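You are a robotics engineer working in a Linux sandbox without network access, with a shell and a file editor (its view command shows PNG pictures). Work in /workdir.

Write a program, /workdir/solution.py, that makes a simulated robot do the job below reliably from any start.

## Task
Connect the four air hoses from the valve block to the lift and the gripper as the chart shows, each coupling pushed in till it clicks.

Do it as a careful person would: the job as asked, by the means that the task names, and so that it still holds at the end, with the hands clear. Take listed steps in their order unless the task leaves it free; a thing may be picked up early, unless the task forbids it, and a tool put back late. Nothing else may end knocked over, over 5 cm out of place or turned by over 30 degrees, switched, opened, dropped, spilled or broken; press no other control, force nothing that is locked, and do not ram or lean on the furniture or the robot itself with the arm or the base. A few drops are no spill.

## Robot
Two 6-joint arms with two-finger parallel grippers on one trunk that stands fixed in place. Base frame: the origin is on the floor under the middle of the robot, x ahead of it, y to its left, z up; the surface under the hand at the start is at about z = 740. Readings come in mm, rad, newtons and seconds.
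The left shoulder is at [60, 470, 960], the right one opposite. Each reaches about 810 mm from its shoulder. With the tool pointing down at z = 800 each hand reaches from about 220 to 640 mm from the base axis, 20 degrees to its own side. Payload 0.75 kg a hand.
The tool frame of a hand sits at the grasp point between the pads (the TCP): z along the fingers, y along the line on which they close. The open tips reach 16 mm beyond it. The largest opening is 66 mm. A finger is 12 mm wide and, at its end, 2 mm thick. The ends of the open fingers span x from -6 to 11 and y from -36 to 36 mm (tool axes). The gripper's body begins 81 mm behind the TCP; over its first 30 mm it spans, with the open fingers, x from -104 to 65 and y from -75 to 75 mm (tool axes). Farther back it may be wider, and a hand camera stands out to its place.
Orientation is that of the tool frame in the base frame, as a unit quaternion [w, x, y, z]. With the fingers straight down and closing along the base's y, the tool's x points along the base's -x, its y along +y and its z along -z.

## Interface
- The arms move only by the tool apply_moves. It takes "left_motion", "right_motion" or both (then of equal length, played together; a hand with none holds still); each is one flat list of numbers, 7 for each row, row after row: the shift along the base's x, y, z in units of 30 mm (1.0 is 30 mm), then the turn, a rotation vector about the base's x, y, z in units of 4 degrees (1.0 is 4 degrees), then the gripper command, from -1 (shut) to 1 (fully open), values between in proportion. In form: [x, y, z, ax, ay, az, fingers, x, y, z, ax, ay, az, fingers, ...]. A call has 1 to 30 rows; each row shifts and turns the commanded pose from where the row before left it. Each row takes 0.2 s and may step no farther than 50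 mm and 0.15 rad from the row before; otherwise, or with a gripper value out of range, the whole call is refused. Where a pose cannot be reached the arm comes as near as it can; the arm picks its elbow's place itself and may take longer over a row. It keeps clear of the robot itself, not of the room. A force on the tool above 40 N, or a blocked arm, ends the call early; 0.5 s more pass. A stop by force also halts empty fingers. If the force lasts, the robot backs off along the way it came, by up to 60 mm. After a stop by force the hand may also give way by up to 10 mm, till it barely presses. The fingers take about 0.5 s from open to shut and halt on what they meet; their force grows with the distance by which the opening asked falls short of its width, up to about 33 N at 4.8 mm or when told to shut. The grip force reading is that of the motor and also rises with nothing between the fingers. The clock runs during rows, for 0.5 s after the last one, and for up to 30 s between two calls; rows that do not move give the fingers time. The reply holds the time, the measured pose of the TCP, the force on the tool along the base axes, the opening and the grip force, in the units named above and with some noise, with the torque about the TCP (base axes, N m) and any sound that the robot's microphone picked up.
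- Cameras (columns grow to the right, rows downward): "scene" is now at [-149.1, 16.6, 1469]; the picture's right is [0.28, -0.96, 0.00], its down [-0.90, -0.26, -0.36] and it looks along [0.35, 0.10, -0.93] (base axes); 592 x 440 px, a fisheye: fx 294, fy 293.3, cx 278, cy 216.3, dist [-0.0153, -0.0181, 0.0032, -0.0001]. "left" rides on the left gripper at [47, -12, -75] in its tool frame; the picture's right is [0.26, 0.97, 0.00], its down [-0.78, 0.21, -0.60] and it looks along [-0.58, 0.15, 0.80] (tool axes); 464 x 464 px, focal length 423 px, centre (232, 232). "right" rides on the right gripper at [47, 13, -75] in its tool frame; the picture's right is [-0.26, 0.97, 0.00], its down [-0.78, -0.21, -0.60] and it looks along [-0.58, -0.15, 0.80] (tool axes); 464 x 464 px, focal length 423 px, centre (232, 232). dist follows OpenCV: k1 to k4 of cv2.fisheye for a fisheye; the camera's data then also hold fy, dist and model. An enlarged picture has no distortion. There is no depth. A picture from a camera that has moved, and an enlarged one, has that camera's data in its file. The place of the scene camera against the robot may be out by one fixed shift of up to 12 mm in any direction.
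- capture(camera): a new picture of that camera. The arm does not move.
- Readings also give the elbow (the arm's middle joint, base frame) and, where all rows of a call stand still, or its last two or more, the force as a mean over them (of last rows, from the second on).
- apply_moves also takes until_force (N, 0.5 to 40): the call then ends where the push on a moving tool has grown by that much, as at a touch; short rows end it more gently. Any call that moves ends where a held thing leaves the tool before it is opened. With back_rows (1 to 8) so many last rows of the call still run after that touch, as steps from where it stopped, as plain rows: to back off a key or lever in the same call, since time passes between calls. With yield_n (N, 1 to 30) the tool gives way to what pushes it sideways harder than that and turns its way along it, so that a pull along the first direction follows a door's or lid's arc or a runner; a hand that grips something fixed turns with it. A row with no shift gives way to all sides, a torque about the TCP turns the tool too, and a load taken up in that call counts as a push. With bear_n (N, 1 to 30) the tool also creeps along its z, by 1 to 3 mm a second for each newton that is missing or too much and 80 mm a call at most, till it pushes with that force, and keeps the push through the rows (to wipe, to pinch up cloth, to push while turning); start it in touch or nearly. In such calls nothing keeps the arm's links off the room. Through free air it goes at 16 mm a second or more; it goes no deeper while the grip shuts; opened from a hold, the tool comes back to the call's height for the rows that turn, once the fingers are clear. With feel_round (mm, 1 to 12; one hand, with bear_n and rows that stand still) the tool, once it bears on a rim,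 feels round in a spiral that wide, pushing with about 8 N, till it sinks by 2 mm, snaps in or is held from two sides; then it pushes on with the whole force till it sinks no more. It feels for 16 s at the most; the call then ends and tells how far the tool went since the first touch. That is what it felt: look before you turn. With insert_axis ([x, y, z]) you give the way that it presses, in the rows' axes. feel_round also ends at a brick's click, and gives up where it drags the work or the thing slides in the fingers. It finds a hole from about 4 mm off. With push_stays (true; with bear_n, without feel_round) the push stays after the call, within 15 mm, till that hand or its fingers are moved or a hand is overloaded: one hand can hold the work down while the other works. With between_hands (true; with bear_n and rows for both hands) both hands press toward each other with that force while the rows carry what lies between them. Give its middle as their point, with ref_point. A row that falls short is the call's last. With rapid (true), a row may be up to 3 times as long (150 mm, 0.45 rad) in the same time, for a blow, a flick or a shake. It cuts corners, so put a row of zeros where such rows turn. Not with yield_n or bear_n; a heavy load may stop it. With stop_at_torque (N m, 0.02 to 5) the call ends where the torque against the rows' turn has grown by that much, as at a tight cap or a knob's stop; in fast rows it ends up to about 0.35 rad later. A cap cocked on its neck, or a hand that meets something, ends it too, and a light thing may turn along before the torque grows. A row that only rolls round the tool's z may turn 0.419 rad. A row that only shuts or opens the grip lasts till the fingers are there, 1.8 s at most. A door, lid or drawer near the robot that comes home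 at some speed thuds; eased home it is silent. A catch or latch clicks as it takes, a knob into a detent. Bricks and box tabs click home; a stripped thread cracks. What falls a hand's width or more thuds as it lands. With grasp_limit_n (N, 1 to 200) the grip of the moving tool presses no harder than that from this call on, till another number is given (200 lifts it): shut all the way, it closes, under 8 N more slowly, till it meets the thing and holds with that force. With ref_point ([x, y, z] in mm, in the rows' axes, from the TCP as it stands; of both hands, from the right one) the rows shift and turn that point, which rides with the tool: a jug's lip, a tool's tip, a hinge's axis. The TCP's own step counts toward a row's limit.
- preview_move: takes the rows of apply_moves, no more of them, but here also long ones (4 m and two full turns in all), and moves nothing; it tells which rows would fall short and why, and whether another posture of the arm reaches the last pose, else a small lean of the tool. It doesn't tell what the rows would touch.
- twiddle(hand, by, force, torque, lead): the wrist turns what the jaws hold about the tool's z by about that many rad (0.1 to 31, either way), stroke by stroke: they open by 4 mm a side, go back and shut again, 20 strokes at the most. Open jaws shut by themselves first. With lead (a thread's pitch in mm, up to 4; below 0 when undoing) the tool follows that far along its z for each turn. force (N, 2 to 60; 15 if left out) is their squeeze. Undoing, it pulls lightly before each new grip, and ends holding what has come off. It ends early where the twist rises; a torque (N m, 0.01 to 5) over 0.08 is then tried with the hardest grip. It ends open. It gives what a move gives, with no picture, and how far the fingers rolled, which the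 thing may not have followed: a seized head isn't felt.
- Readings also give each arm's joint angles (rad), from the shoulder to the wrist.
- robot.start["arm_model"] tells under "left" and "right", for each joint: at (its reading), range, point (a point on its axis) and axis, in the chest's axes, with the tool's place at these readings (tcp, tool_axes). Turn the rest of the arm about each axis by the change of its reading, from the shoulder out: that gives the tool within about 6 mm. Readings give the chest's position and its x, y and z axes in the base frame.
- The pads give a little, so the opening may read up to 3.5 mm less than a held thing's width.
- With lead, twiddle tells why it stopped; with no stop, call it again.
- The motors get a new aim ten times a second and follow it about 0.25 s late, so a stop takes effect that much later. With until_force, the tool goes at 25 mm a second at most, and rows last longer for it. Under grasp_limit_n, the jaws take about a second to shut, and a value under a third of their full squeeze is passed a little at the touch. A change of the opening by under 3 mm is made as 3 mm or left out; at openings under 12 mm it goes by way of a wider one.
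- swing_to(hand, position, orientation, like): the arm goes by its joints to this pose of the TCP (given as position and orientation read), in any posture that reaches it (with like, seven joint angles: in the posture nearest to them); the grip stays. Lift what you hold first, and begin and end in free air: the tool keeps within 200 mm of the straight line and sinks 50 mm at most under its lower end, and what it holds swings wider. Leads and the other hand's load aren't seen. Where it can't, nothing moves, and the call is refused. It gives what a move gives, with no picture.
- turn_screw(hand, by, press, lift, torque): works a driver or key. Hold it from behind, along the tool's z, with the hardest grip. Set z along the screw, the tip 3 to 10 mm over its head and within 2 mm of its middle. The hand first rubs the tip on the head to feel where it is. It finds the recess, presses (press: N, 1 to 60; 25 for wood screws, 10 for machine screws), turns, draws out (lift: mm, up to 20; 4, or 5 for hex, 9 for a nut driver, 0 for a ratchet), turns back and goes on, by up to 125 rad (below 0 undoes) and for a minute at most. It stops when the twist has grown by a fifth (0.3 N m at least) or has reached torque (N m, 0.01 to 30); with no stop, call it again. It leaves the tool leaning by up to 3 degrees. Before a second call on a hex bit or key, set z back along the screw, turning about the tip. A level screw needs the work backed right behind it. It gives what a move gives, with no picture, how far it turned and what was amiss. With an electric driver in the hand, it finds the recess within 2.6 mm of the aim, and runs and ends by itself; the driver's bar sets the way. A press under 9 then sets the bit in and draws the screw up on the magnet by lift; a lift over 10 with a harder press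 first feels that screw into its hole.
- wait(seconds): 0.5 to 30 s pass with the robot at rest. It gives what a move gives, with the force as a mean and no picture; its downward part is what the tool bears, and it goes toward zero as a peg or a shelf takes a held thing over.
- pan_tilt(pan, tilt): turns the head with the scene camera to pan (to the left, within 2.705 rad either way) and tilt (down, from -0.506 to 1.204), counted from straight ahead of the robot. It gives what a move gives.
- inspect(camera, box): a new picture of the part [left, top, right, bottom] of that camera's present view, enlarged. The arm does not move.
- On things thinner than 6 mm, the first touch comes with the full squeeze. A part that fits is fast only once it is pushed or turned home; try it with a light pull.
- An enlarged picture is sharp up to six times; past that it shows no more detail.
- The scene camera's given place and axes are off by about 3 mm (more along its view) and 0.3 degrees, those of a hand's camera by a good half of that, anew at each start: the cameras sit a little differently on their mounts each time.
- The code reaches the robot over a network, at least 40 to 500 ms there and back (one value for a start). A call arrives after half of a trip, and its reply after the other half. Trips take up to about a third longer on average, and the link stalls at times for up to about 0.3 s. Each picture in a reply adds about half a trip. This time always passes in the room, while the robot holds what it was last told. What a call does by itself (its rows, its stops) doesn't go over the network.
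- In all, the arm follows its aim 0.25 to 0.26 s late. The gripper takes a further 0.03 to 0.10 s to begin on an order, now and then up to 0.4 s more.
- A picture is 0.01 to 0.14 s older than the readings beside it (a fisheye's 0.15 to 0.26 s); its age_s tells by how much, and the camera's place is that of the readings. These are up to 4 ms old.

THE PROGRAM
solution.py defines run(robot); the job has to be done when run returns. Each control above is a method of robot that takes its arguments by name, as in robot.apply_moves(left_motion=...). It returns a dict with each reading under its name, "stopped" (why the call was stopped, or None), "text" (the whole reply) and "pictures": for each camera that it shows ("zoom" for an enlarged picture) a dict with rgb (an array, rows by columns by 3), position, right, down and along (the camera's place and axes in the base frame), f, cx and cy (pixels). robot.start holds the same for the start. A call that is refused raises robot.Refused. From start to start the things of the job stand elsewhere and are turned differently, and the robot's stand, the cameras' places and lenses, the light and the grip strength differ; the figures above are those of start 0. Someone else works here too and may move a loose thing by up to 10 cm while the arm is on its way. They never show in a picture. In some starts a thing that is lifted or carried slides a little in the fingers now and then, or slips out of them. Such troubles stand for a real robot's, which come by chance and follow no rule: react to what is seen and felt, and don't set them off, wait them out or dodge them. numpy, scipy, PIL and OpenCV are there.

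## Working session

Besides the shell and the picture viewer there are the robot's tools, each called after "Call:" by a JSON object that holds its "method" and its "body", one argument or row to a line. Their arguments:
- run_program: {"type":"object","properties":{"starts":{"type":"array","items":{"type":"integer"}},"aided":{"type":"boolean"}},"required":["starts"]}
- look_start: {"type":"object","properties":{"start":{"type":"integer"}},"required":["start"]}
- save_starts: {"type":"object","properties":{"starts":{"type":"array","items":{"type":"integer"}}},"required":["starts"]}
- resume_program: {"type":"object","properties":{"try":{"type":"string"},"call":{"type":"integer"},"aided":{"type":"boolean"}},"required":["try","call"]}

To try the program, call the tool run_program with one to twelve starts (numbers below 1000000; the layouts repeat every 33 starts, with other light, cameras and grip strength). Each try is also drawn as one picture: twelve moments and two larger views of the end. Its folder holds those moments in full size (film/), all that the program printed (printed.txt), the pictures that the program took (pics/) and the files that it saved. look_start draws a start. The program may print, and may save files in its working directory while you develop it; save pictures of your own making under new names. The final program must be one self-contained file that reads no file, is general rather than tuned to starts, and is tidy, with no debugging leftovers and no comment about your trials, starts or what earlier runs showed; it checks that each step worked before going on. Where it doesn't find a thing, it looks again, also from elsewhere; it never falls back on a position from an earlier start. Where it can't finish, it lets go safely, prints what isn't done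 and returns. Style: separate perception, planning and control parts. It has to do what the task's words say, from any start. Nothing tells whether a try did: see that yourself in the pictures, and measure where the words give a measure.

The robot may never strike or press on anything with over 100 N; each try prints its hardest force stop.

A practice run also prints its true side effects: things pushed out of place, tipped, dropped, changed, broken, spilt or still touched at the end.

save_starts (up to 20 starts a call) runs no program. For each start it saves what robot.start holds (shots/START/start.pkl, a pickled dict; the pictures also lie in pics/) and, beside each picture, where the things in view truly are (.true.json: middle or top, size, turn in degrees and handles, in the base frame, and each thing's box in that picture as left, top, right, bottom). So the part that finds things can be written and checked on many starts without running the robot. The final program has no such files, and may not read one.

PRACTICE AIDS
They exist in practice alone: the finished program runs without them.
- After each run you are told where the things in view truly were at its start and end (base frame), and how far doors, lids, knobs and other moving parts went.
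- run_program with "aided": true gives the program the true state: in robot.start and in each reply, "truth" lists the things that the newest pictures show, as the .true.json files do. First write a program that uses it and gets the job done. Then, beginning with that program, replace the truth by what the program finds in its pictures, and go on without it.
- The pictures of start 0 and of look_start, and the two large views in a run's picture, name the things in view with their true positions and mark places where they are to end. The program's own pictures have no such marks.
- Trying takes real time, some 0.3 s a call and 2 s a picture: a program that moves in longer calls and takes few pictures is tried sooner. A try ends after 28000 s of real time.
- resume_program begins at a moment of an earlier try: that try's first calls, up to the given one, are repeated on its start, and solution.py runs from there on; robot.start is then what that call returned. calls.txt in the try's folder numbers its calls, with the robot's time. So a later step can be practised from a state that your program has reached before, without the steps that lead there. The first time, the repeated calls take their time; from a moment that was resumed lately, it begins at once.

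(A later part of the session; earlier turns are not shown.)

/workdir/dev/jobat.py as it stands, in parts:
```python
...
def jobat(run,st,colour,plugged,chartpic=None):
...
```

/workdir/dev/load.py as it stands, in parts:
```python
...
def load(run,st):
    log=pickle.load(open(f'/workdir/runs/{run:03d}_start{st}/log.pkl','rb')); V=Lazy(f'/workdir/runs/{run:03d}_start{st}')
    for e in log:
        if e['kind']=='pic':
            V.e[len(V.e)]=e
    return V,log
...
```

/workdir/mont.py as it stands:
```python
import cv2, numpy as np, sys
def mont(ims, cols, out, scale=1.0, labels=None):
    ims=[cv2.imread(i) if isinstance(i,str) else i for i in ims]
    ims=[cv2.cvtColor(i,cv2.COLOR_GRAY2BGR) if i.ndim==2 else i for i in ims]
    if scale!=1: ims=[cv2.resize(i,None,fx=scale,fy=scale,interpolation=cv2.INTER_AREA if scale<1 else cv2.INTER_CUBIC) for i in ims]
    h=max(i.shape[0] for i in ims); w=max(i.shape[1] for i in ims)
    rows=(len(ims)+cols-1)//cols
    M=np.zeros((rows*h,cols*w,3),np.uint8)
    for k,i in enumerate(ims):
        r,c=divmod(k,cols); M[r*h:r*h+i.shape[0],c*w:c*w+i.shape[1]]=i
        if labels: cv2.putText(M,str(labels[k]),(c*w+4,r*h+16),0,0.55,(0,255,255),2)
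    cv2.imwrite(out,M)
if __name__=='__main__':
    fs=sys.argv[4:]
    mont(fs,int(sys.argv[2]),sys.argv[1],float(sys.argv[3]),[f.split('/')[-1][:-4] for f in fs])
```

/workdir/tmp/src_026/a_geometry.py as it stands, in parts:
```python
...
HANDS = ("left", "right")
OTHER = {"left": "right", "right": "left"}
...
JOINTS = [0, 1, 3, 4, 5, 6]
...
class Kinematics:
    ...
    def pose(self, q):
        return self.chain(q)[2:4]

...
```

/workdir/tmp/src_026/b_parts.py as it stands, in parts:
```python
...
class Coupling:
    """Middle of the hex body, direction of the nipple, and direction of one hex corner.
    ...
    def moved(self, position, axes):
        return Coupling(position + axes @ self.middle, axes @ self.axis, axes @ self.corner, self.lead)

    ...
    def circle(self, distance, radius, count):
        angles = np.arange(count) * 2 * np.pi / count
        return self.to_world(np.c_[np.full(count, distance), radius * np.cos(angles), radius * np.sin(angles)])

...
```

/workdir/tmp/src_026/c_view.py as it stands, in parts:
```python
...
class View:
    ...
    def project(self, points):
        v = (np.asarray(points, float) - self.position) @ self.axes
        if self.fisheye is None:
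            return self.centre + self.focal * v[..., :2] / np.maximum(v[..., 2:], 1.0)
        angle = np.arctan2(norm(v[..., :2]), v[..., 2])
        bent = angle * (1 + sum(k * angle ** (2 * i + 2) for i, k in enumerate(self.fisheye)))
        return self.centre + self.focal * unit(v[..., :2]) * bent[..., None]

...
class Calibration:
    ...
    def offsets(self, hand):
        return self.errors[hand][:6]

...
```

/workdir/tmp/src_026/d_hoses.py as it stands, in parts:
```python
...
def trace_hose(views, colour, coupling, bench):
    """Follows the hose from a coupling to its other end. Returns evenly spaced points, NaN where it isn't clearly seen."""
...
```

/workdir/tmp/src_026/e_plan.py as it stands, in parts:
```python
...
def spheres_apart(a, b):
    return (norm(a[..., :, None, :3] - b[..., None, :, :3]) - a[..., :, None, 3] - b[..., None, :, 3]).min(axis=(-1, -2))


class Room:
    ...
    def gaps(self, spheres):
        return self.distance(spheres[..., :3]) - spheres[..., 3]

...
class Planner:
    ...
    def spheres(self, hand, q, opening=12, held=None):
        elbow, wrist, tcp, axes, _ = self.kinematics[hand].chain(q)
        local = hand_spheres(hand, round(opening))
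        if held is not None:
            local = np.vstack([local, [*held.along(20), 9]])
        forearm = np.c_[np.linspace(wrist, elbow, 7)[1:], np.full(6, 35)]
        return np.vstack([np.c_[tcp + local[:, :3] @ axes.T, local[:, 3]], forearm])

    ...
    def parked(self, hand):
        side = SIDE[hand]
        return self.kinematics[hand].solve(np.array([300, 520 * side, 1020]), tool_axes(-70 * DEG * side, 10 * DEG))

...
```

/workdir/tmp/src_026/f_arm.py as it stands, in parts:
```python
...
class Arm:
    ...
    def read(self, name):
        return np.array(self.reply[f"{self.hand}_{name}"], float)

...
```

```bash
cd /workdir; cat dev/rec.py dev/ed.py tr.sh sb.sh dev/jobat.py; cat src/c_view.py
```

```text
"""Development only: records the calls of a try."""
import pickle, time, numpy as np
np.set_printoptions(precision=2, suppress=True, linewidth=200)
class Enough(BaseException): pass
class Rec:
    def __init__(s,robot,limit=1200,wall=1800):
        s.r=robot; s.start=robot.start; s.Refused=robot.Refused; s.log=[]; s.last=robot.start; s.tag=''; s.n=0; s.npic=0
        s.limit=robot.start['time_s']+limit; s.t0=time.time(); s.wall=wall
    def __getattr__(s,name):
        def call(**kw):
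            if s.last['time_s']>s.limit or time.time()-s.t0>s.wall or s.n>1600: raise Enough()
            r=getattr(s.r,name)(**kw); s.n+=1
            if name in('capture','inspect'):
                c=kw['camera']; s.npic+=1; p=r['pictures'][c if name=='capture' else 'zoom']
                s.log.append(dict(kind='pic',n=s.n,c=c,tag=s.tag,box=kw.get('box'),pic={k:v for k,v in p.items() if k!='rgb'},truth=r.get('truth'),r={k:v for k,v in s.last.items() if k not in('pictures','truth','text')}))
            else:
                if 'time_s' in r: s.last=r
                s.log.append(dict(kind=name,n=s.n,kw=kw,tag=s.tag,r={k:v for k,v in r.items() if k not in('pictures',)}))
                extra=[l for l in r['text'].split('\n') if not l.startswith(('time_s','left_','right_','chest','head','stops so far','left joints','right joints'))]
                if extra: s.say('   !',*extra)
            return r
        return call
    def save(s): pickle.dump(s.log,open('log.pkl','wb'))
def ed(f,*pairs):
    f='/workdir/src/'+f; s=open(f).read()
    for a,b in zip(pairs[::2],pairs[1::2]):
        if isinstance(a,tuple):
            i=s.index(a[0]); j=s.index(a[1],i); s=s[:i]+b+s[j:]
        else:
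            assert s.count(a)==1,(s.count(a),a); s=s.replace(a,b)
    open(f,'w').write(s)
#!/bin/bash
# tr.sh run start from to [all]
f=/workdir/runs/$1_start$2/trace.txt
if [ -z "$5" ]; then g="bear\|settle\|let_go\|wait_for\|26.00\|creep\|heard\|find_socket"; else g=XXXX; fi
awk -v a=${3:-0} -v b=${4:-99999} '$1>=a && $1<=b' $f | grep -v "$g" | sed 's/  */ /g; s/trim.*//; s/\.0\b//g; s/^ //; s/\[ /[/g' | cut -c1-170 | head -${N:-45}
#!/bin/bash
# sb.sh run start k before after [all]: trace round the k-th setback
a=$(grep SETBACK /workdir/runs/$1_start$2/trace.txt | awk -v k=$3 'NR==k{print $1}'); /workdir/tr.sh $1 $2 $((a-$4)) $((a+$5)) $6 | cut -c1-${W:-150}
exec(open('/workdir/dev/load.py').read())
WIRING=dict(yellow=[('valve',0),('lift',1)],green=[('valve',1),('lift',0)],blue=[('valve',2),('gripper',1)],red=[('valve',3),('gripper',0)])
class _R: start=S0
def jobat(run,st,colour,plugged,chartpic=None):
    V,log=load(run,st); job=Job(_R)
    kinds,x=pickle.load(open(f'/workdir/runs/{run:03d}_start{st}/cal.pkl','rb'))
    job.calibration.blocks={k:Block(k,[0,0,0],0) for k in kinds}; job.calibration.unpack(x)
    job.wiring=WIRING; job.colour=colour
    job.plugged=set(p for c in plugged for p in (WIRING[c] if isinstance(c,str) else [c]))
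    for i in ([chartpic] if chartpic else range(len(V))):
        if V.e[i]['c']=='scene' and V.e[i]['tag']=='pick_up':
            f=find_chart(V[i],job.calibration.bench)
            if f: job.chart=f[0]; break
    job.update_room()
    return job,V,log


# ======================================================================================
# Perception: pictures, labels, blocks and calibration
# ======================================================================================

def sample(image, pixels):
    return ndimage.map_coordinates(image, [pixels[..., 1], pixels[..., 0]], order=1, mode="nearest")


class View:
    """A picture with its camera. `position` and `axes` get corrected by the calibration."""

    def __init__(self, camera, picture):
        self.camera, self.joints, self.rgb = camera, None, picture["rgb"]
        self.read_position = np.array(picture["position"], float)
        self.read_axes = orthonormal(np.array([picture["right"], picture["down"], picture["along"]], float).T)
        self.position, self.axes = self.read_position, self.read_axes
        self.focal = np.array([picture["f"], picture.get("fy", picture["f"])], float)
        self.centre = np.array([picture["cx"], picture["cy"]], float) - 0.5
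        self.fisheye = picture["dist"] if picture.get("model") == "fisheye" else None
        self.size = np.array(self.rgb.shape[1::-1])
        self.cache = {}

    def depth(self, points):
        return (np.asarray(points, float) - self.position) @ self.axes[:, 2]

    def scale(self, point):
        """Pixels for one millimetre at this point."""
        return self.focal[0] / np.maximum(self.depth(point), 20.0)

    def project(self, points):
        v = (np.asarray(points, float) - self.position) @ self.axes
        if self.fisheye is None:
            return self.centre + self.focal * v[..., :2] / np.maximum(v[..., 2:], 1.0)
        angle = np.arctan2(norm(v[..., :2]), v[..., 2])
        bent = angle * (1 + sum(k * angle ** (2 * i + 2) for i, k in enumerate(self.fisheye)))
        return self.centre + self.focal * unit(v[..., :2]) * bent[..., None]

    def inside(self, pixels, margin=0):
        return np.all((pixels >= margin) & (pixels <= self.size - 1 - margin), axis=-1)

    def rays(self, pixels):
        flat = (np.asarray(pixels, float) - self.centre) / self.focal
        return unit(flat @ self.axes[:, :2].T + self.axes[:, 2])

    def on_level(self, pixels, z):
        rays = self.rays(pixels)
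        return self.position + rays * ((z - self.position[2]) / np.minimum(rays[..., 2], -0.02))[..., None]

    def whiteness(self):
        if "white" not in self.cache:
            self.cache["white"] = cv2.GaussianBlur(self.rgb.astype(np.float32), (0, 0), 0.7).min(axis=2)
        return self.cache["white"]

    def flattened(self, quad, width, height):
        """The part of the picture in a quadrilateral, as an upright rectangle."""
        target = np.float32([[0, 0], [width, 0], [width, height], [0, height]]) - 0.5
        warp = cv2.getPerspectiveTransform(np.float32(quad), target)
        return cv2.warpPerspective(self.rgb, warp, (width, height), borderMode=cv2.BORDER_REPLICATE)


def sharpen_quad(image, quad):
    """Moves the sides of a bright quadrilateral onto its edges; None if they aren't straight."""
    steps = np.arange(-2.5, 2.6, 0.25)
    for _ in range(2):
        lines = []
        for a, b in zip(quad, np.roll(quad, -1, axis=0)):
            normal = unit([b[1] - a[1], a[0] - b[0]])
            normal *= np.sign(normal @ (a - quad.mean(axis=0)))
            points = a + np.linspace(0.15, 0.85, 15)[:, None] * (b - a)
            drop = -np.gradient(sample(image, points[:, None] + steps[:, None] * normal), axis=1)
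            weight = np.maximum(drop - 0.5 * drop.max(axis=1, keepdims=True), 0) + 1e-9
            points = points + ((weight @ steps) / weight.sum(axis=1))[:, None] * normal
            dx, dy, x, y = cv2.fitLine(np.float32(points), cv2.DIST_HUBER, 0.3, 0.01, 0.01).ravel()
            lines.append([dy, -dx, dx * y - dy * x])
        corners = np.cross(np.roll(lines, 1, axis=0), lines)
        if np.abs(corners[:, 2]).min() < 0.15:
            return None
        corners = corners[:, :2] / corners[:, 2:]
        if norm(corners - quad).max() > 5:
            return None
        quad = corners
    return quad


def bright_quads(view):
    """Corners, clockwise in the picture, of every bright four-sided patch."""
    image, quads = view.whiteness(), []
    for level in range(60, 250, 10):
        contours, tree = cv2.findContours(np.uint8(image > level), cv2.RETR_CCOMP, cv2.CHAIN_APPROX_SIMPLE)
        for contour, links in zip(contours, tree[0] if contours else []):
            area = cv2.contourArea(contour)
            if links[3] >= 0 or not 100 < area < 40000:
                continue
            hull = cv2.convexHull(contour)
            quad = cv2.approxPolyDP(hull, 0.12 * np.sqrt(area), True).reshape(-1, 2).astype(float)
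            if len(quad) != 4 or area < 0.85 * cv2.contourArea(hull) or not view.inside(quad, 3).all():
                continue
            if any(norm(quad.mean(axis=0) - known.mean(axis=0)) < 4 for known in quads):
                continue
            quad = sharpen_quad(image, quad)
            if quad is not None:
                quads.append(quad if cv2.contourArea(np.float32(quad), True) > 0 else quad[::-1])
    return np.array(quads).reshape(-1, 4, 2)


def find_blocks(view):
    """Recognises blocks by the size and spacing of their port labels, and by their colour."""
    flats = [view.on_level(quad, BENCH_Z + BLOCK_HEIGHT) for quad in bright_quads(view)]
    found = {}
    for kind, shape in BLOCK_SHAPES.items():
        size = np.repeat(shape["label"], 2) * 2
        middles = np.array([f.mean(axis=0) for f in flats
                            if np.abs(np.sort(norm(f - np.roll(f, 1, axis=0))) - size).max() < 4.5])
        span = shape["ports"][0] - shape["ports"][-1]
        for first, last in itertools.permutations(middles, 2):
            if first[1] < last[1] or abs(norm(first - last) / span - 1) > 0.07:
                continue
            block = Block(kind, (first + last) / 2, heading_of(first - last) - np.pi / 2)
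            hits = sum(norm(middles - m).min() < 6 for m in block.labels()[:-1].mean(axis=1))
            top = view.project(block.to_world([[x, 0, 0] for x in range(-6, 34, 2)]))
            red, green, _ = (np.median(sample(view.rgb[..., i], top)) for i in range(3))
            is_teal = green > 1.45 * red and green > red + 25
            if hits >= min(3, len(shape["ports"])) and is_teal == (kind == "lift"):
                found[kind] = block
    return found


def match_labels(view, blocks, slack):
    """Pairs bright patches with block labels when the picture may be off by `slack` rad."""
    quads = bright_quads(view)
    keys = [(kind, i) for kind, block in blocks.items() for i in range(len(block.labels()))]
    expected = view.project(np.concatenate([block.labels() for block in blocks.values()])) @ [1, 1j]
    seen = np.concatenate([np.roll(quads, k, axis=1) for k in range(4)]) @ [1, 1j]
    best_score, best = 0.0, []
    for model, quad in itertools.product(expected, seen):
        shift = abs(quad.mean() - model.mean()) / (slack * view.focal[0])
        if shift > 1:
            continue
        for tolerance in (9, 5):
            gain = np.vdot(model - model.mean(), quad - quad.mean()) / np.sum(np.abs(model - model.mean()) ** 2)
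            misses = np.abs((gain * (expected - model.mean()) + quad.mean())[:, None] - seen).max(axis=2)
            hits = np.flatnonzero(misses.min(axis=1) < tolerance)
            if abs(gain - 1) > 0.2 or not len(hits):
                break
            model, quad = expected[hits], seen[misses.argmin(axis=1)[hits]]
        else:
            score = len(hits) - 0.9 * shift
            if score > best_score:
                best_score, best = score, [(keys[i], np.c_[q.real, q.imag]) for i, q in zip(hits, quad)]
    return best


class Calibration:
    """Joint offsets, camera mounts and block poses, fitted together to all label corners seen."""

    SPREAD = {"scene": np.r_[[8.0] * 3, [0.3 * DEG] * 3],
              "left": np.r_[np.array([1, 0.7, 0.7, 3, 3, 3]) * DEG, [1.5] * 3, [0.17 * DEG] * 3]}
    SPREAD["right"] = SPREAD["left"]

    def __init__(self, kinematics):
        self.kinematics = kinematics
        self.errors = {camera: np.zeros(len(spread)) for camera, spread in self.SPREAD.items()}
        self.blocks, self.sightings, self.bench = {}, [], BENCH_Z

    def offsets(self, hand):
        return self.errors[hand][:6]

    def true_pose(self, hand, joints, position, axes):
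        """Where something that rides on a hand truly is, given its pose as read."""
        read_tcp, read_axes = self.kinematics[hand].pose(joints)
        true_tcp, true_axes = self.kinematics[hand].pose(joints + self.offsets(hand))
        change = true_axes @ read_axes.T
        return true_tcp + change @ (position - read_tcp), change @ axes

    def correct(self, view):
        position, axes = view.read_position, view.read_axes
        if view.camera != "scene":
            position, axes = self.true_pose(view.camera, view.joints, position, axes)
        mount = self.errors[view.camera][-6:]
        view.position, view.axes = position + axes @ mount[:3], axes @ turn(mount[3:])
        return view

    def misses(self, sighting, labels):
        view, matches = sighting
        self.correct(view)
        return np.array([view.project(labels[kind][i]) - quad for (kind, i), quad in matches])

    def add(self, view, slack, fewest=3):
        """Takes in one more picture; tells whether its labels agree with all the others."""
        matches = match_labels(self.correct(view), self.blocks, slack)
        if len(matches) < fewest:
            return False
        before = self.pack()
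        self.sightings.append((view, matches))
        self.adjust()
        labels = {kind: block.labels() for kind, block in self.blocks.items()}
        agrees = all(np.median(norm(self.misses(s, labels))) < 1.3 for s in self.sightings)
        if agrees and all(np.abs(self.errors[c] / spread).max() < 4.5 for c, spread in self.SPREAD.items()):
            return True
        self.sightings.pop()
        self.unpack(before)
        return False

    def pack(self):
        poses = [[*block.origin[:2], block.yaw * 100] for block in self.blocks.values()]
        return np.concatenate([self.errors[c] / spread for c, spread in self.SPREAD.items()]
                              + [[(self.bench - BENCH_Z) / 2]] + poses)

    def unpack(self, values):
        for camera, spread in self.SPREAD.items():
            self.errors[camera], values = values[:len(spread)] * spread, values[len(spread):]
        self.bench = BENCH_Z + 2 * values[0]
        for block, (x, y, yaw) in zip(self.blocks.values(), values[1:].reshape(-1, 3)):
            block.origin, block.yaw = np.array([x, y, self.bench + BLOCK_HEIGHT]), yaw / 100

    def adjust(self):
        start, poses = self.pack(), 3 * len(self.blocks)

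        def residuals(values):
            self.unpack(values)
            labels = {kind: block.labels() for kind, block in self.blocks.items()}
            r = np.concatenate([self.misses(s, labels).ravel() for s in self.sightings]) / 0.5
            return np.r_[r / (1 + r * r / 2) ** 0.25, values[:-poses], (values - start)[-poses:] / 100]

        self.unpack(least_squares(residuals, start, ftol=1e-4, max_nfev=25).x)
```

```bash
cd /workdir; for s in 106 113 104 105; do echo "== $s"; grep -n "SETBACK\|INJECT\|hand_over\| take " runs/026_start$s/trace.txt | sed 's/  */ /g; s/\.0\b//g' | cut -c1-170 | head -24; done
```

```text
== 106
9: 44 85.5 p22 take G(r in[ 0.01 -0.01 -1. ] t35 f1 o32 d6 c3.3 C[ 347.9 -424.1 743.2][-0.92 0.39 -0.02]) (V20 V21)
17: 62 140.9 p28 take G(l in[-0. -1. 0.03] t35 f1 o32 d6 c4.1 C[338.1 -73.1 966.8][-0.02 -0.03 -1. ]) (V26 V27)
46: 95 208 p35 INJECT second left
49: 98 212.4 p35 SETBACK let go for practice
58: 115 242.8 p42 take G(r in[-0.03 -0.03 -1. ] t21 f1 o22 d6 c10.3 C[354.3 -14.3 745.8][ 0.7 0.71 -0.04]) (V39 V40 V41)
88: 151 322 p53 take G(l in[ 0. 0. -1.] t35 f1 o32 d6 c4 C[225.4 202.5 745.3][-0.99 -0.15 -0. ]) (V51 V52)
96: 168 376.8 p59 take G(r in[ 0.71 0.71 -0.02] t35 f1 o32 d6 c4.7 C[328.9 68.5 963.8][-0.05 0.02 -1. ]) (V57 V58)
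124: 202 444.9 p66 INJECT second left
127: 205 449.4 p66 SETBACK let go for practice
136: 220 475.4 p72 take G(r in[-0.16 -0.14 -0.98] t25 f-1 o32 d10 c39.2 C[ 449.5 -132.4 810.9][ 0.72 0.66 -0.21]L50) (V70 V71)
141: 226 493.4 p72 hand_over right
145: 241 554.4 p75 take G(l in[ 0.02 -0.96 -0.28] t35 f1 o32 d6 c3.6 C[297.8 -28.4 922.2][ 0.28 0.27 -0.92]) (V73 V74)
182: 283 633.9 p88 take G(l in[ 0.04 0.03 -1. ] t35 f1 o32 d6 c3.9 C[363.2 341.7 744.7][-0.81 -0.59 -0.04]) (V86 V87)
187: 292 665.7 p89 INJECT whole left
191: 295 670.1 p89 SETBACK let go for practice
200: 309 696.1 p95 take G(l in[ 0. 0.02 -1. ] t28 f1 o32 d6 c7.9 C[444. 66.2 747. ][-0.25 -0.97 -0.02]) (V93 V94)
208: 328 755.9 p101 take G(r in[0.6 0.78 0.17] t35 f1 o32 d6 c4.5 C[346.5 79.6 976.4][-0.44 0.5 -0.74]) (V99 V100)
265: 390 872.4 p118 take G(r in[ 0.01 0. -1. ] t35 f1 o32 d6 c3.8 C[ 261.6 -383.3 741.9][-0.83 -0.56 -0.01]) (V116 V117)
273: 407 926.5 p124 take G(l in[-0. -1. 0.03] t35 f1 o32 d6 c4.8 C[321.2 -59.8 963.1][-0.02 -0.03 -1. ]) (V122 V123)
318: 457 1024.3 p135 INJECT second left
322: 460 1028.7 p135 SETBACK let go for practice
331: 477 1065.4 p142 take G(r in[-0.08 0.02 -1. ] t10 f-1 o32 d6 c203.9 C[327.7 -19.8 747.2][-0.97 0.24 0.08]) (V139 V140 V141)
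336: 485 1086.2 p144 hand_over right
338: 496 1133.1 p147 take G(l in[ 0.46 -0.54 -0.71] t0 f1 o32 d10 c1.8 C[262.3 24.6 950.2][0.8 0.59 0.06]L35) (V144 V145 V146)
== 113
9: 49 105.2 p24 take G(r in[ 0.03 0. -1. ] t35 f1 o32 d6 c3.3 C[ 343. -462.2 748.4][-1. -0.04 -0.03]) (V22 V23)
17: 69 166.6 p30 take G(l in[-0. -1. 0.03] t35 f1 o32 d6 c4.3 C[343.4 -73.7 964. ][-0.01 -0.03 -1. ]) (V28 V29)
59: 116 261.9 p39 INJECT unfit
60: 116 261.9 p39 SETBACK unfit for practice
64: 121 269.9 p40 hand_over right
66: 130 300.2 p43 take G(l in[ 0.54 -0.84 0. ] t0 f1 o32 d10 c2.1 C[400.5 126.1 926.4][0.5 0.32 0.81]L35) (V40 V41 V42)
73: 141 338 p43 hand_over left
77: 156 393.6 p48 take G(r in[ 0.94 -0.25 -0.24] t21 f1 o32 d6 c7.5 C[274.2 -75.8 995.9][-0.15 -0.92 0.37]) 
78: 159 405.8 p49 SETBACK the coupling isn't where it was
81: 163 411.9 p49 SETBACK no clear way for the arms
84: 167 417.1 p49 SETBACK no clear way for the arms
87: 171 422.4 p49 SETBACK no clear way for the arms
90: 175 427.7 p49 SETBACK no clear way for the arms
93: 179 433.1 p49 SETBACK no clear way for the arms
96: 183 438.4 p49 SETBACK no clear way for the arms
== 104
9: 41 80.6 p22 take G(r in[-0.02 0.01 -1. ] t35 f1 o32 d6 c3.3 C[ 318.2 -474.5 745.4][-0.92 0.38 0.02]) (V20 V21)
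17: 60 139.8 p28 take G(l in[-0. -1. 0.05] t35 f1 o32 d6 c4.2 C[338.2 -70.3 967.5][-0.02 -0.05 -1. ]) (V26 V27)
230: 268 501.1 p65 INJECT second right
233: 271 505.7 p65 SETBACK let go for practice
242: 291 544.3 p74 take G(r in[ 0.04 -0.8 -0.6 ] t25 f1 o32 d10 c60.3 C[ 422.5 -188.2 789.5][-0.23 0.57 -0.79]L95) 
247: 298 573.7 p74 hand_over right
250: 306 612.1 p76 take G(l in[ 0.75 -0.63 0.19] t35 f1 o32 d6 c103.6 C[347. -71.2 912.7][ 0.57 0.47 -0.67]) (V74 V75)
257: 317 637.8 p78 hand_over left
259: 327 676.1 p81 take G(r in[ 0.81 0.53 -0.26] t0 f1 o32 d10 c2.5 C[298. 110.3 939.7][-0.55 0.83 -0.03]L35) (V78 V79 V80)
266: 337 708.3 p81 hand_over right
269: 346 749.7 p83 take G(l in[ 0.25 -0.69 -0.68] t0 f1 o32 d10 c54.4 C[ 334.9 -1.4 1011.7][-0.01 -0.7 0.71]L65) (V81 V82)
276: 356 780 p83 hand_over left
279: 364 816.2 p85 take G(r in[ 0.49 0.85 -0.2 ] t35 f1 o32 d6 c3 C[304.6 -77.9 935. ][ 0.6 -0.49 -0.63]) (V83 V84)
329: 421 925.8 p100 take G(l in[ 0.02 0. -1. ] t35 f1 o32 d6 c5.6 C[386.6 207. 744.1][-1. -0.01 -0.02]) (V98 V99)
337: 440 982.2 p106 take G(r in[-0. 1. 0.03] t35 f1 o32 d6 c5.3 C[321.3 63.8 965.8][-0.03 0.03 -1. ]) (V104 V105)
366: 474 1060.5 p113 INJECT second right
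370: 477 1065.1 p113 SETBACK let go for practice
379: 495 1094.9 p121 take G(r in[-0.22 0.85 -0.48] t-25 f1 o32 d10 c52.6 C[ 400.9 -154.2 784.8][-0.63 0.25 0.74]L35) (V117 V118 V119 V120)
384: 501 1117.5 p121 hand_over right
387: 508 1148.4 p123 take G(l in[-0.72 -0.5 0.48] t-25 f1 o32 d10 c66 C[396.2 -58.3 978.4][-0.43 0.86 0.27]L110) (V121 V122)
391: 514 1166.6 p123 SETBACK the fingers didn't close on what they were after
396: 521 1181.8 p123 hand_over right
399: 527 1201.3 p125 take G(l in[-0.82 -0.57 -0. ] t-25 f1 o32 d10 c67.2 C[397.4 -65.7 977.7][-0.54 0.79 0.29]L125) (V123 V124)
403: 532 1217.2 p125 SETBACK the fingers didn't close on what they were after
== 105
9: 53 77.9 p32 take G(l in[ 0.01 0. -1. ] t35 f1 o32 d6 c3.7 C[412.8 407.3 745.5][-0.98 -0.19 -0.01]) (V30 V31)
17: 75 143.5 p41 take G(r in[0. 1. 0.03] t35 f1 o32 d6 c4.2 C[338.1 73.5 962.4][-0.02 0.03 -1. ]) (V39 V40)
49: 116 228.7 p49 INJECT second left
53: 119 233 p49 SETBACK let go for practice
62: 133 255.7 p55 take G(l in[-0.11 -0.78 -0.62] t0 f1 o32 d10 c36 C[450.5 52.1 798.1][ 0.29 0.57 -0.77]L65) (V53 V54)
66: 139 273.8 p55 SETBACK the fingers didn't close on what they were after
75: 154 306.3 p61 take G(r in[0.85 0.5 0.13] t25 f1 o32 d10 c37.3 C[456.9 61.6 804.2][ 0.04 0.18 -0.98]L65) (V59 V60)
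79: 160 325.7 p61 SETBACK the fingers didn't close on what they were after
87: 174 353.2 p67 take G(l in[-0.01 0.01 -1. ] t-10 f1 o32 d6 c203.2 C[442.9 102.1 788.7][-0.82 0.57 0.01]) (V65 V66)
92: 182 371.5 p69 hand_over left
94: 191 401.1 p72 take G(r in[ 0.52 0.29 -0.81] t0 f1 o32 d10 c1.7 C[ 426.4 -144.9 936.3][ 0.82 -0.45 0.36]L35) (V69 V70 V71)
101: 200 428.8 p72 hand_over right
104: 209 461.7 p75 take G(l in[0.93 0.05 0.37] t21 f1 o22 d6 c7.4 C[296.4 75. 964.7][ 0.23 0.71 -0.66]) (V72 V73 V74)
108: 216 480 p76 SETBACK the fingers didn't close on what they were after
112: 221 486.8 p76 SETBACK no clear way for the arms
116: 227 502 p76 hand_over right
119: 233 521.4 p78 take G(l in[ 0.33 -0.69 -0.64] t21 f1 o32 d6 c4.5 C[297.8 71. 965.6][ 0.2 0.71 -0.67]) (V76 V77)
155: 275 599 p91 take G(r in[-0. 0. -1.] t35 f1 o32 d6 c3.8 C[ 363.6 -289.5 745. ][-0.89 0.45 0. ]) (V89 V90)
160: 284 629.6 p92 INJECT whole right
164: 287 634.9 p92 SETBACK let go for practice
175: 307 681.9 p100 take G(l in[ 0.89 -0.11 -0.45] t45 f1 o32 d6 c206.3 C[287.3 -94. 761.1][-0.45 -0.45 -0.77]) (V98 V99)
183: 325 736.6 p106 take G(r in[0.71 0.71 0.03] t35 f1 o32 d6 c4.1 C[315.7 72.9 958.8][ 0.01 0.03 -1. ]) (V104 V105)
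237: 389 853.8 p122 take G(r in[ 0.03 -0.02 -1. ] t35 f1 o32 d6 c3.8 C[ 323.2 -393.2 745.5][-0.86 0.5 -0.04]) (V120 V121)
245: 407 908.5 p128 take G(l in[ 0. -1. 0.02] t35 f1 o32 d6 c4.7 C[327.2 -67.2 964.2][-0.02 -0.02 -1. ]) (V126 V127)
```

```bash
cd /workdir; cat dev/load.py; cat dev/mm.py; N=30 ./tr.sh 026 113 116 165; cat > tmp/t1.py <<'E'
exec(open('/workdir/dev/load.py').read())
import sys
run,st=int(sys.argv[1]),int(sys.argv[2]); idx=eval(sys.argv[3]); colour=sys.argv[4]; holder=sys.argv[5]
V,log=load(run,st)
views=[V[i] for i in idx]; e=V.e[idx[-1]]
held=Coupling(*e['held'][holder]).moved(*e['tool'][holder])
print('held',held.middle,held.axis)
course=trace_hose(views,colour,held,740)
print(course[:16].round())
ims=[]
for v in views:
    im=v.rgb.copy(); im=cv2.resize(im,None,fx=1.3,fy=1.3)
    for p in v.project(course[np.isfinite(course[:,0])]): cv2.circle(im,tuple(np.int32(p*1.3)),2,(255,0,255),-1)
    for p in v.project(np.array([held.tip,held.middle,held.tail])): cv2.circle(im,tuple(np.int32(p*1.3)),3,(0,255,255),-1)
    ims.append(im)
cv2.imwrite('/workdir/tmp/a.png',np.hstack(ims)[...,::-1])
E
python3 tmp/t1.py 26 113 "[40,41,42]" $(grep " connect " runs/026_start113/trace.txt | head -1 | awk '{print $5}') right
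```

```text
import glob,pickle,sys
sys.path.insert(0,'/workdir')
from mont import mont
exec(''.join(open(f).read() for f in sorted(glob.glob('/workdir/src/*.py'))))
np.set_printoptions(precision=2, suppress=True, linewidth=200)
S0=pickle.load(open('/workdir/shots/0/start.pkl','rb'))
kin={h:Kinematics(S0['arm_model'][h],np.array([0,0,960.])) for h in HANDS}
def load(run,st):
    log=pickle.load(open(f'/workdir/runs/{run:03d}_start{st}/log.pkl','rb')); V=Lazy(f'/workdir/runs/{run:03d}_start{st}')
    for e in log:
        if e['kind']=='pic':
            V.e[len(V.e)]=e
    return V,log
class Lazy:
    def __init__(s,d): s.d=d; s.e={}; s.c={}; s.files=sorted(glob.glob(d+'/pics/*.png'),key=lambda f:int(f.split('/')[-1].split('_')[0]))
    def __len__(s): return len(s.e)
    def __getitem__(s,i):
        if i not in s.c:
            e=s.e[i]; p=dict(e['pic'])
            if 'rgb' not in p: p['rgb']=np.ascontiguousarray(cv2.imread(s.files[i-len(s.e)])[...,::-1])
            v=View(e['c'],p); v.position,v.axes=e['pose']; v.e=e; s.c[i]=v
        return s.c[i]
def bgr(v): return np.ascontiguousarray(v.rgb[...,::-1])
def draw(im,v,c,k=1,col=(255,0,255),o=(0,0)):
    f=lambda X:np.int32(((v.project(X)+.5-o)*k-.5)*16)
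    cv2.polylines(im,[cv2.convexHull(f(c.to_world(HEX_VERTICES)))],True,col,1,cv2.LINE_AA,4)
    cv2.polylines(im,[cv2.convexHull(f(np.vstack([c.circle(HEX_HALF,NIPPLE_RADIUS,16),c.circle(HEX_HALF+NIPPLE_LENGTH,NIPPLE_RADIUS,16)])))],True,(255,255,0),1,cv2.LINE_AA,4)
    return im
def crop(v,c,size=300,mm=75,others=()):
    u=v.project(c.middle+3*c.axis); r=mm/2*v.scale(c.middle); o=u-r; k=size/2/r
    im=cv2.warpAffine(bgr(v),np.array([[k,0,(.5-o[0])*k-.5],[0,k,(.5-o[1])*k-.5]]),(size,size),flags=cv2.INTER_CUBIC); draw(im,v,c,k,o=o)
    for x in others: draw(im,v,x,k,(0,255,0),o)
    return im
def truec(t):
    h=(t['yaw']+90)*DEG; a=-turn_z(h)[:,0]
    return Coupling(np.array(t['centre'])-2.5*a,a)
def quat(q): return Rotation.from_quat(np.roll(q,-1)).as_matrix()
def commands(log):
    cmd={}
    for e in log:
        if e['kind']=='swing_to': cmd[e['kw']['hand']]=(np.array(e['kw']['position']),quat(e['kw']['orientation']))
        if e['kind']=='apply_moves':
            for h in HANDS:
                if h+'_motion' in e['kw']:
                    Q=[]
                    for r in np.reshape(e['kw'][h+'_motion'],(-1,7)):
                        cmd[h]=(cmd[h][0]+30*r[:3],turn(r[3:6]*4*DEG)@cmd[h][1]); Q.append(kin[h].solve(*cmd[h],-9))
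                    yield e,h,Q
exec(open('/workdir/dev/load.py').read())
# mm.py cols size "[(run,st,[idx...]),...]" [zoom]
cols,size=int(sys.argv[1]),int(sys.argv[2]); ims=[];names=[]
for run,st,idx in eval(sys.argv[3]):
    V,log=load(run,st)
    for i in idx:
        if isinstance(i,str): im=cv2.imread(glob.glob(f'{V.d}/film/{i}_*')[0]); im=im[:440,76:516]
        else: im=bgr(V[i])
        ims.append(cv2.resize(im,(size,size),interpolation=cv2.INTER_AREA)); names.append(f'{st}/{i}')
mont(ims,cols,'/workdir/tmp/a.png',1,names)
116 261.9 p39 INJECT unfit
116 261.9 p39 SETBACK unfit for practice
116 261.9 p39 recover 
121 269.9 p40 check_hold right -> None tilt29.7 along3.1 tip[26. -0.6 26.5]
121 269.9 p40 hand_over right
130 300.2 p43 trace_hose (V40 V41 V42) red C[408.7 114.7 896.2][-0. -0.09 -1. ] 740.67 -> .xxxxxxxxxxxxxxx.x...........xx.xxx..[nan nan nan]
130 300.2 p43 take G(l in[0.54 -0.84 0. ] t0 f1 o32 d10 c2.1 C[400.5 126.1 926.4][0.5 0.32 0.81]L35) (V40 V41 V42)
137 325.1 p43 grip left 0 -> 2.20 miss[0.5 0.5 1. ]
141 338 p43 check_hold left -> None tilt0.1 along2.2 tip[29.3 -0.1 6.9]
141 338 p43 hand_over left
156 393.6 p48 look_for right [292.9 -0.1 958.4] 200 -> ( (C[278.5 -47.8 988.1][-0.32 -0.94 -0.08] C[274.2 -75.8 995.9][-0.15 -0.92 0.37])) 
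156 393.6 p48 trace_hose red C[278.5 -47.8 988.1][-0.32 -0.94 -0.08] 736.67 -> x.x..xxxxxxxxx.xxxxxxxxxxxxxxxx......[nan nan nan]
156 393.6 p48 trace_hose red C[274.2 -75.8 995.9][-0.15 -0.92 0.37] 736.67 -> xxxxxx..xxxxxxxx.xxxxxxxxxxxxxxxx....[nan nan nan]
156 393.6 p48 take G(r in[0.94 -0.25 -0.24] t21 f1 o32 d6 c7.5 C[274.2 -75.8 995.9][-0.15 -0.92 0.37]) 
159 405.8 p49 SETBACK the coupling isn't where it was
159 405.8 p49 recover 
163 411.9 p49 SETBACK no clear way for the arms
163 411.9 p49 recover 
held [408.71 114.71 896.17] [-0.   -0.09 -1.  ]
[[ nan  nan  nan]
 [411. 115. 923.]
 [411. 116. 928.]
 [410. 119. 932.]
 [409. 122. 934.]
 [406. 126. 933.]
 [403. 127. 930.]
 [401. 126. 926.]
 [399. 123. 923.]
 [397. 120. 919.]
 [395. 116. 916.]
 [394. 112. 914.]
 [392. 108. 911.]
 [390. 103. 909.]
 [389.  99. 908.]
 [387.  94. 906.]]
```

View /workdir/tmp/a.png

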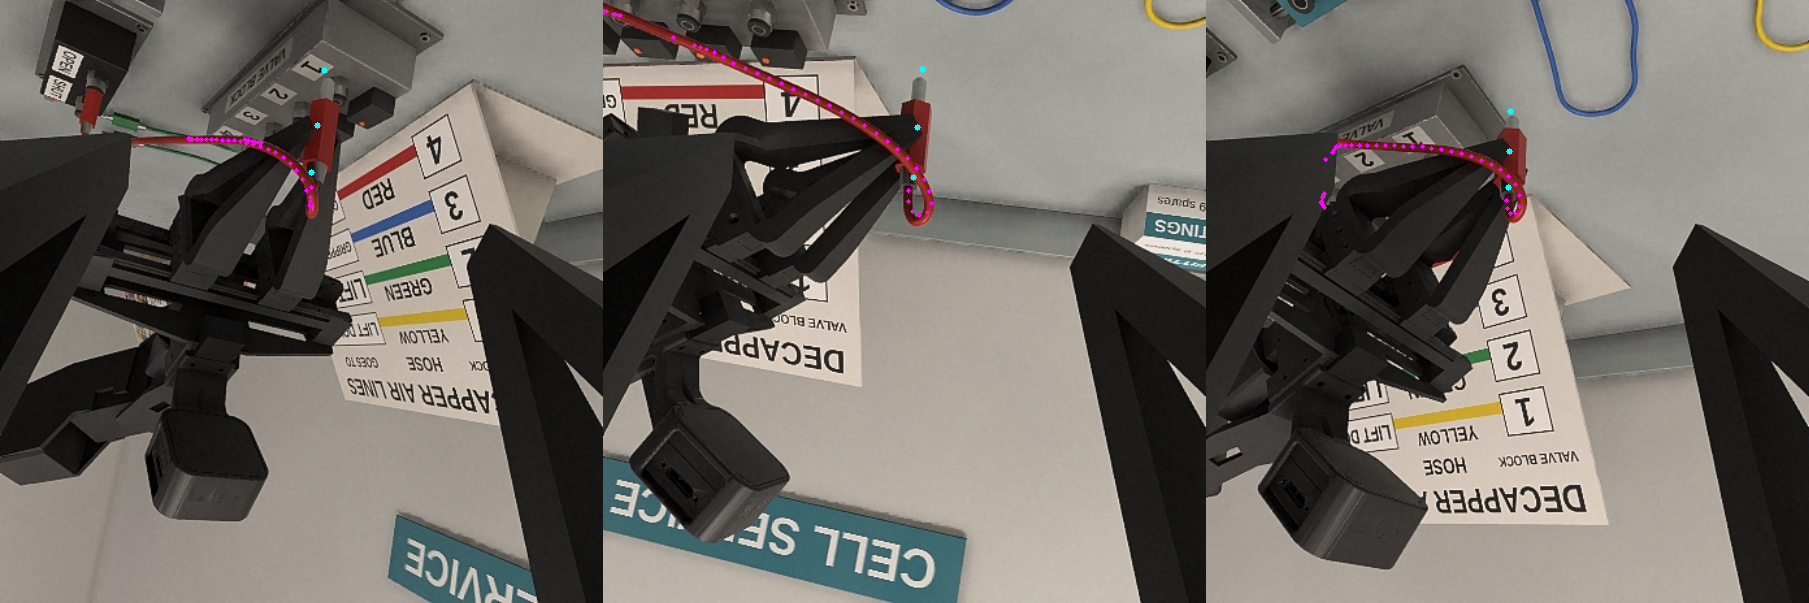

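```bash
cd /workdir; python3 dev/mm.py 3 460 "[(26,113,[43,44,45,46,47,48])]"
```

```text
(no output)
```

View /workdir/tmp/a.png

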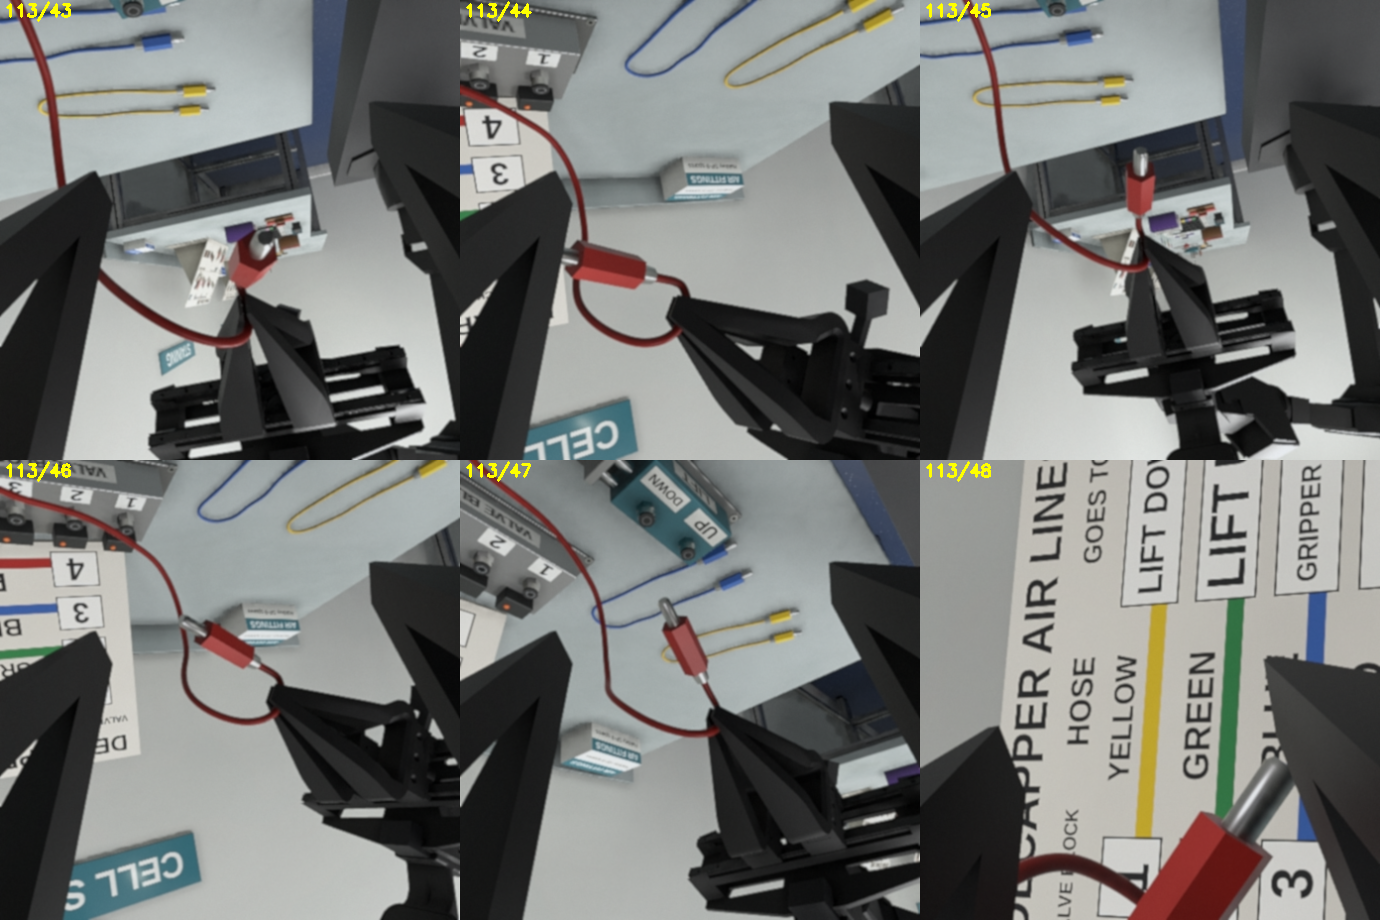

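```bash
cd /workdir; cat > tmp/t2.py <<'E'
exec(open('/workdir/dev/jobat.py').read())
import re as _re
for st in (113,106,104,105):
    L=open(f'/workdir/runs/026_start{st}/trace.txt').read().split('\n')
    ns=[int(l.split()[0]) for l in L if 'no clear way' in l]
    if not ns: continue
    job,V,log=jobat(26,st,'red',[])
    for n in ns[:2]:
        e=[e for e in log if e['n']<=n and 'left_joint angles' in e['r']][-1]
        q={h:np.array(e['r'][h+'_joint angles'])[JOINTS]+job.calibration.offsets(h) for h in HANDS}
        P=job.planner
        print(st,n,{h:(q[h].round(2),P.kinematics[h].pose(q[h])[0].round(),P.kinematics[h].pose(q[h])[1][:,2].round(2),e['r'][h+'_finger_gap']) for h in HANDS})
        mover=max(HANDS,key=lambda h:e['r'][h+'_finger_gap'])
        t=np.linspace(0,1,25)[:,None]; path=q[mover]+t*(P.parked(mover)-q[mover])
        S=np.array([P.spheres(mover,p,26) for p in path]); O=P.spheres(OTHER[mover],q[OTHER[mover]])
        print('  park',P.parked(mover).round(2),'apart',spheres_apart(S,O)[:14].round(),'room',P.room.gaps(S).min(axis=1)[:14].round())
E
python3 tmp/t2.py; grep -h -B1 "wait_for_rest" runs/026_start{32,23,9}/trace.txt | awk '{print $1,$2,$4}' | paste - - - | head -14
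```

```text
113 163 {'left': (array([ 0.92,  0.19,  1.75,  1.05,  0.66, -1.42]), array([ 291.,   -9., 1025.]), array([-0.04, -0.82, -0.56]), 1.9), 'right': (array([ 1.61,  0.86,  1.01, -1.26,  2.15, -0.03]), array([ 204.,  -30., 1004.]), array([ 0.82, -0.57, -0.09]), 32.4)}
  park [-0.35 -0.37  2.09  0.18  1.42 -1.6 ] apart [ 41.   5.  -7.  -5. -19. -13.  10.  33.  62.  97. 135. 173. 201. 226.] room [100. 110. 121. 135. 152. 170. 187. 199. 206. 211. 218. 226. 235. 246.]
113 167 {'left': (array([ 0.92,  0.19,  1.74,  1.05,  0.66, -1.42]), array([ 292.,   -8., 1026.]), array([-0.04, -0.82, -0.56]), 1.9), 'right': (array([ 1.62,  0.89,  0.96, -1.26,  2.16, -0.06]), array([ 196.,  -24., 1004.]), array([ 0.82, -0.57, -0.09]), 32.4)}
  park [-0.35 -0.37  2.09  0.18  1.42 -1.6 ] apart [ 49.   8.  -3.  -8. -20. -18.   5.  26.  55.  91. 130. 168. 197. 223.] room [100. 111. 121. 134. 151. 170. 187. 198. 208. 213. 220. 228. 236. 248.]
106 528 {'left': (array([ 0.91,  0.21,  1.74,  1.06,  0.67, -1.43]), array([ 296.,  -10., 1015.]), array([-0.05, -0.82, -0.57]), 1.8), 'right': (array([ 1.56,  1.01,  1.13, -1.7 ,  1.86,  0.36]), array([256.,  31., 957.]), array([ 0.95, -0.18,  0.26]), 26.0)}
  park [-0.35 -0.37  2.09  0.18  1.42 -1.6 ] apart [ 34.  12.  -9. -19. -17. -26. -25.   7.  48.  90. 132. 173. 212. 250.] room [ 25.  52.  73.  94. 120. 134. 141. 144. 149. 155. 163. 173. 187. 206.]
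106 532 {'left': (array([ 0.91,  0.21,  1.74,  1.06,  0.67, -1.43]), array([ 296.,  -10., 1015.]), array([-0.05, -0.82, -0.57]), 1.8), 'right': (array([ 1.64,  1.07,  1.05, -1.67,  1.92,  0.32]), array([213.,  40., 948.]), array([ 0.95, -0.18,  0.26]), 26.0)}
  park [-0.35 -0.37  2.09  0.18  1.42 -1.6 ] apart [ 65.  32.  10. -18. -22. -20. -37. -17.  22.  66. 110. 153. 195. 234.] room [ 15.  27.  52.  82. 108. 132. 138. 141. 145. 151. 160. 169. 182. 199.]
104 555 {'left': (array([ 1.41,  1.03,  1.13, -1.92,  1.6 ,  0.09]), array([338., -61., 957.]), array([ 0.95, -0.01,  0.3 ]), 25.9), 'right': (array([ 0.76,  0.24,  1.71,  1.06,  0.66, -1.41]), array([ 371.,  -25., 1010.]), array([ 0.08,  0.82, -0.57]), 1.9)}
  park [-0.35 -0.37  2.09  0.18  1.42 -1.6 ] apart [ 27.   5.  -7. -18.  21.  22.  34.  64. 100. 138. 177. 215. 253. 288.] room [ 24.  46.  74.  98. 113. 128. 140. 158. 183. 210. 219. 228. 238. 240.]
104 559 {'left': (array([ 1.49,  1.02,  1.17, -1.87,  1.67,  0.09]), array([294., -61., 951.]), array([ 0.95, -0.01,  0.3 ]), 25.9), 'right': (array([ 0.76,  0.24,  1.71,  1.06,  0.66, -1.41]), array([ 371.,  -25., 1011.]), array([ 0.08,  0.82, -0.57]), 1.9)}
  park [-0.35 -0.37  2.09  0.18  1.42 -1.6 ] apart [ 51.  21.   8.  -8.  -2.  33.  34.  52.  84. 121. 159. 198. 237. 272.] room [ 19.  40.  61.  88. 105. 117. 135. 150. 170. 192. 213. 223. 233. 237.]
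105 221 {'left': (array([ 1.58,  0.76,  1.55, -1.45,  1.88,  1.61]), array([244.,  56., 961.]), array([0.95, 0.29, 0.12]), 26.0), 'right': (array([ 0.97,  0.32,  1.59,  1.  ,  0.68, -1.33]), array([ 289.,   50., 1015.]), array([-0.08,  0.81, -0.58]), 2.1)}
  park [-0.35 -0.37  2.09  0.18  1.42 -1.6 ] apart [ 38.  12.  -5. -19. -22.  -3.  -9.  14.  42.  76. 111. 147. 182. 217.] room [ 51.  62.  80.  99. 117. 123. 128. 135. 145. 159. 176. 169. 166. 166.]
49 101.7 take_other_end	56 128.1 wait_for_rest	--  
146 333.9 take_other_end	152 354.2 wait_for_rest	--  
168 390.5 grip	173 403.5 wait_for_rest	--  
190 446.1 take_other_end	196 460.8 wait_for_rest	--  
293 678.5 take_other_end	299 700.1 wait_for_rest	--  
372 858.3 take_other_end	378 880.7 wait_for_rest	--  
50 105.9 take_other_end	57 130.4 wait_for_rest	--  
140 300.9 take_other_end	146 321.0 wait_for_rest	--  
323 652.0 take_other_end	329 674.4 wait_for_rest	--  
402 828.1 take_other_end	412 862.0 wait_for_rest	--  
50 103.2 take_other_end	57 127.5 wait_for_rest	--  
146 308.4 take_other_end	156 339.2 wait_for_rest	--  
174 384.7 grip	179 397.6 wait_for_rest	--  
294 653.4 take_other_end	300 674.9 wait_for_rest	--  
```

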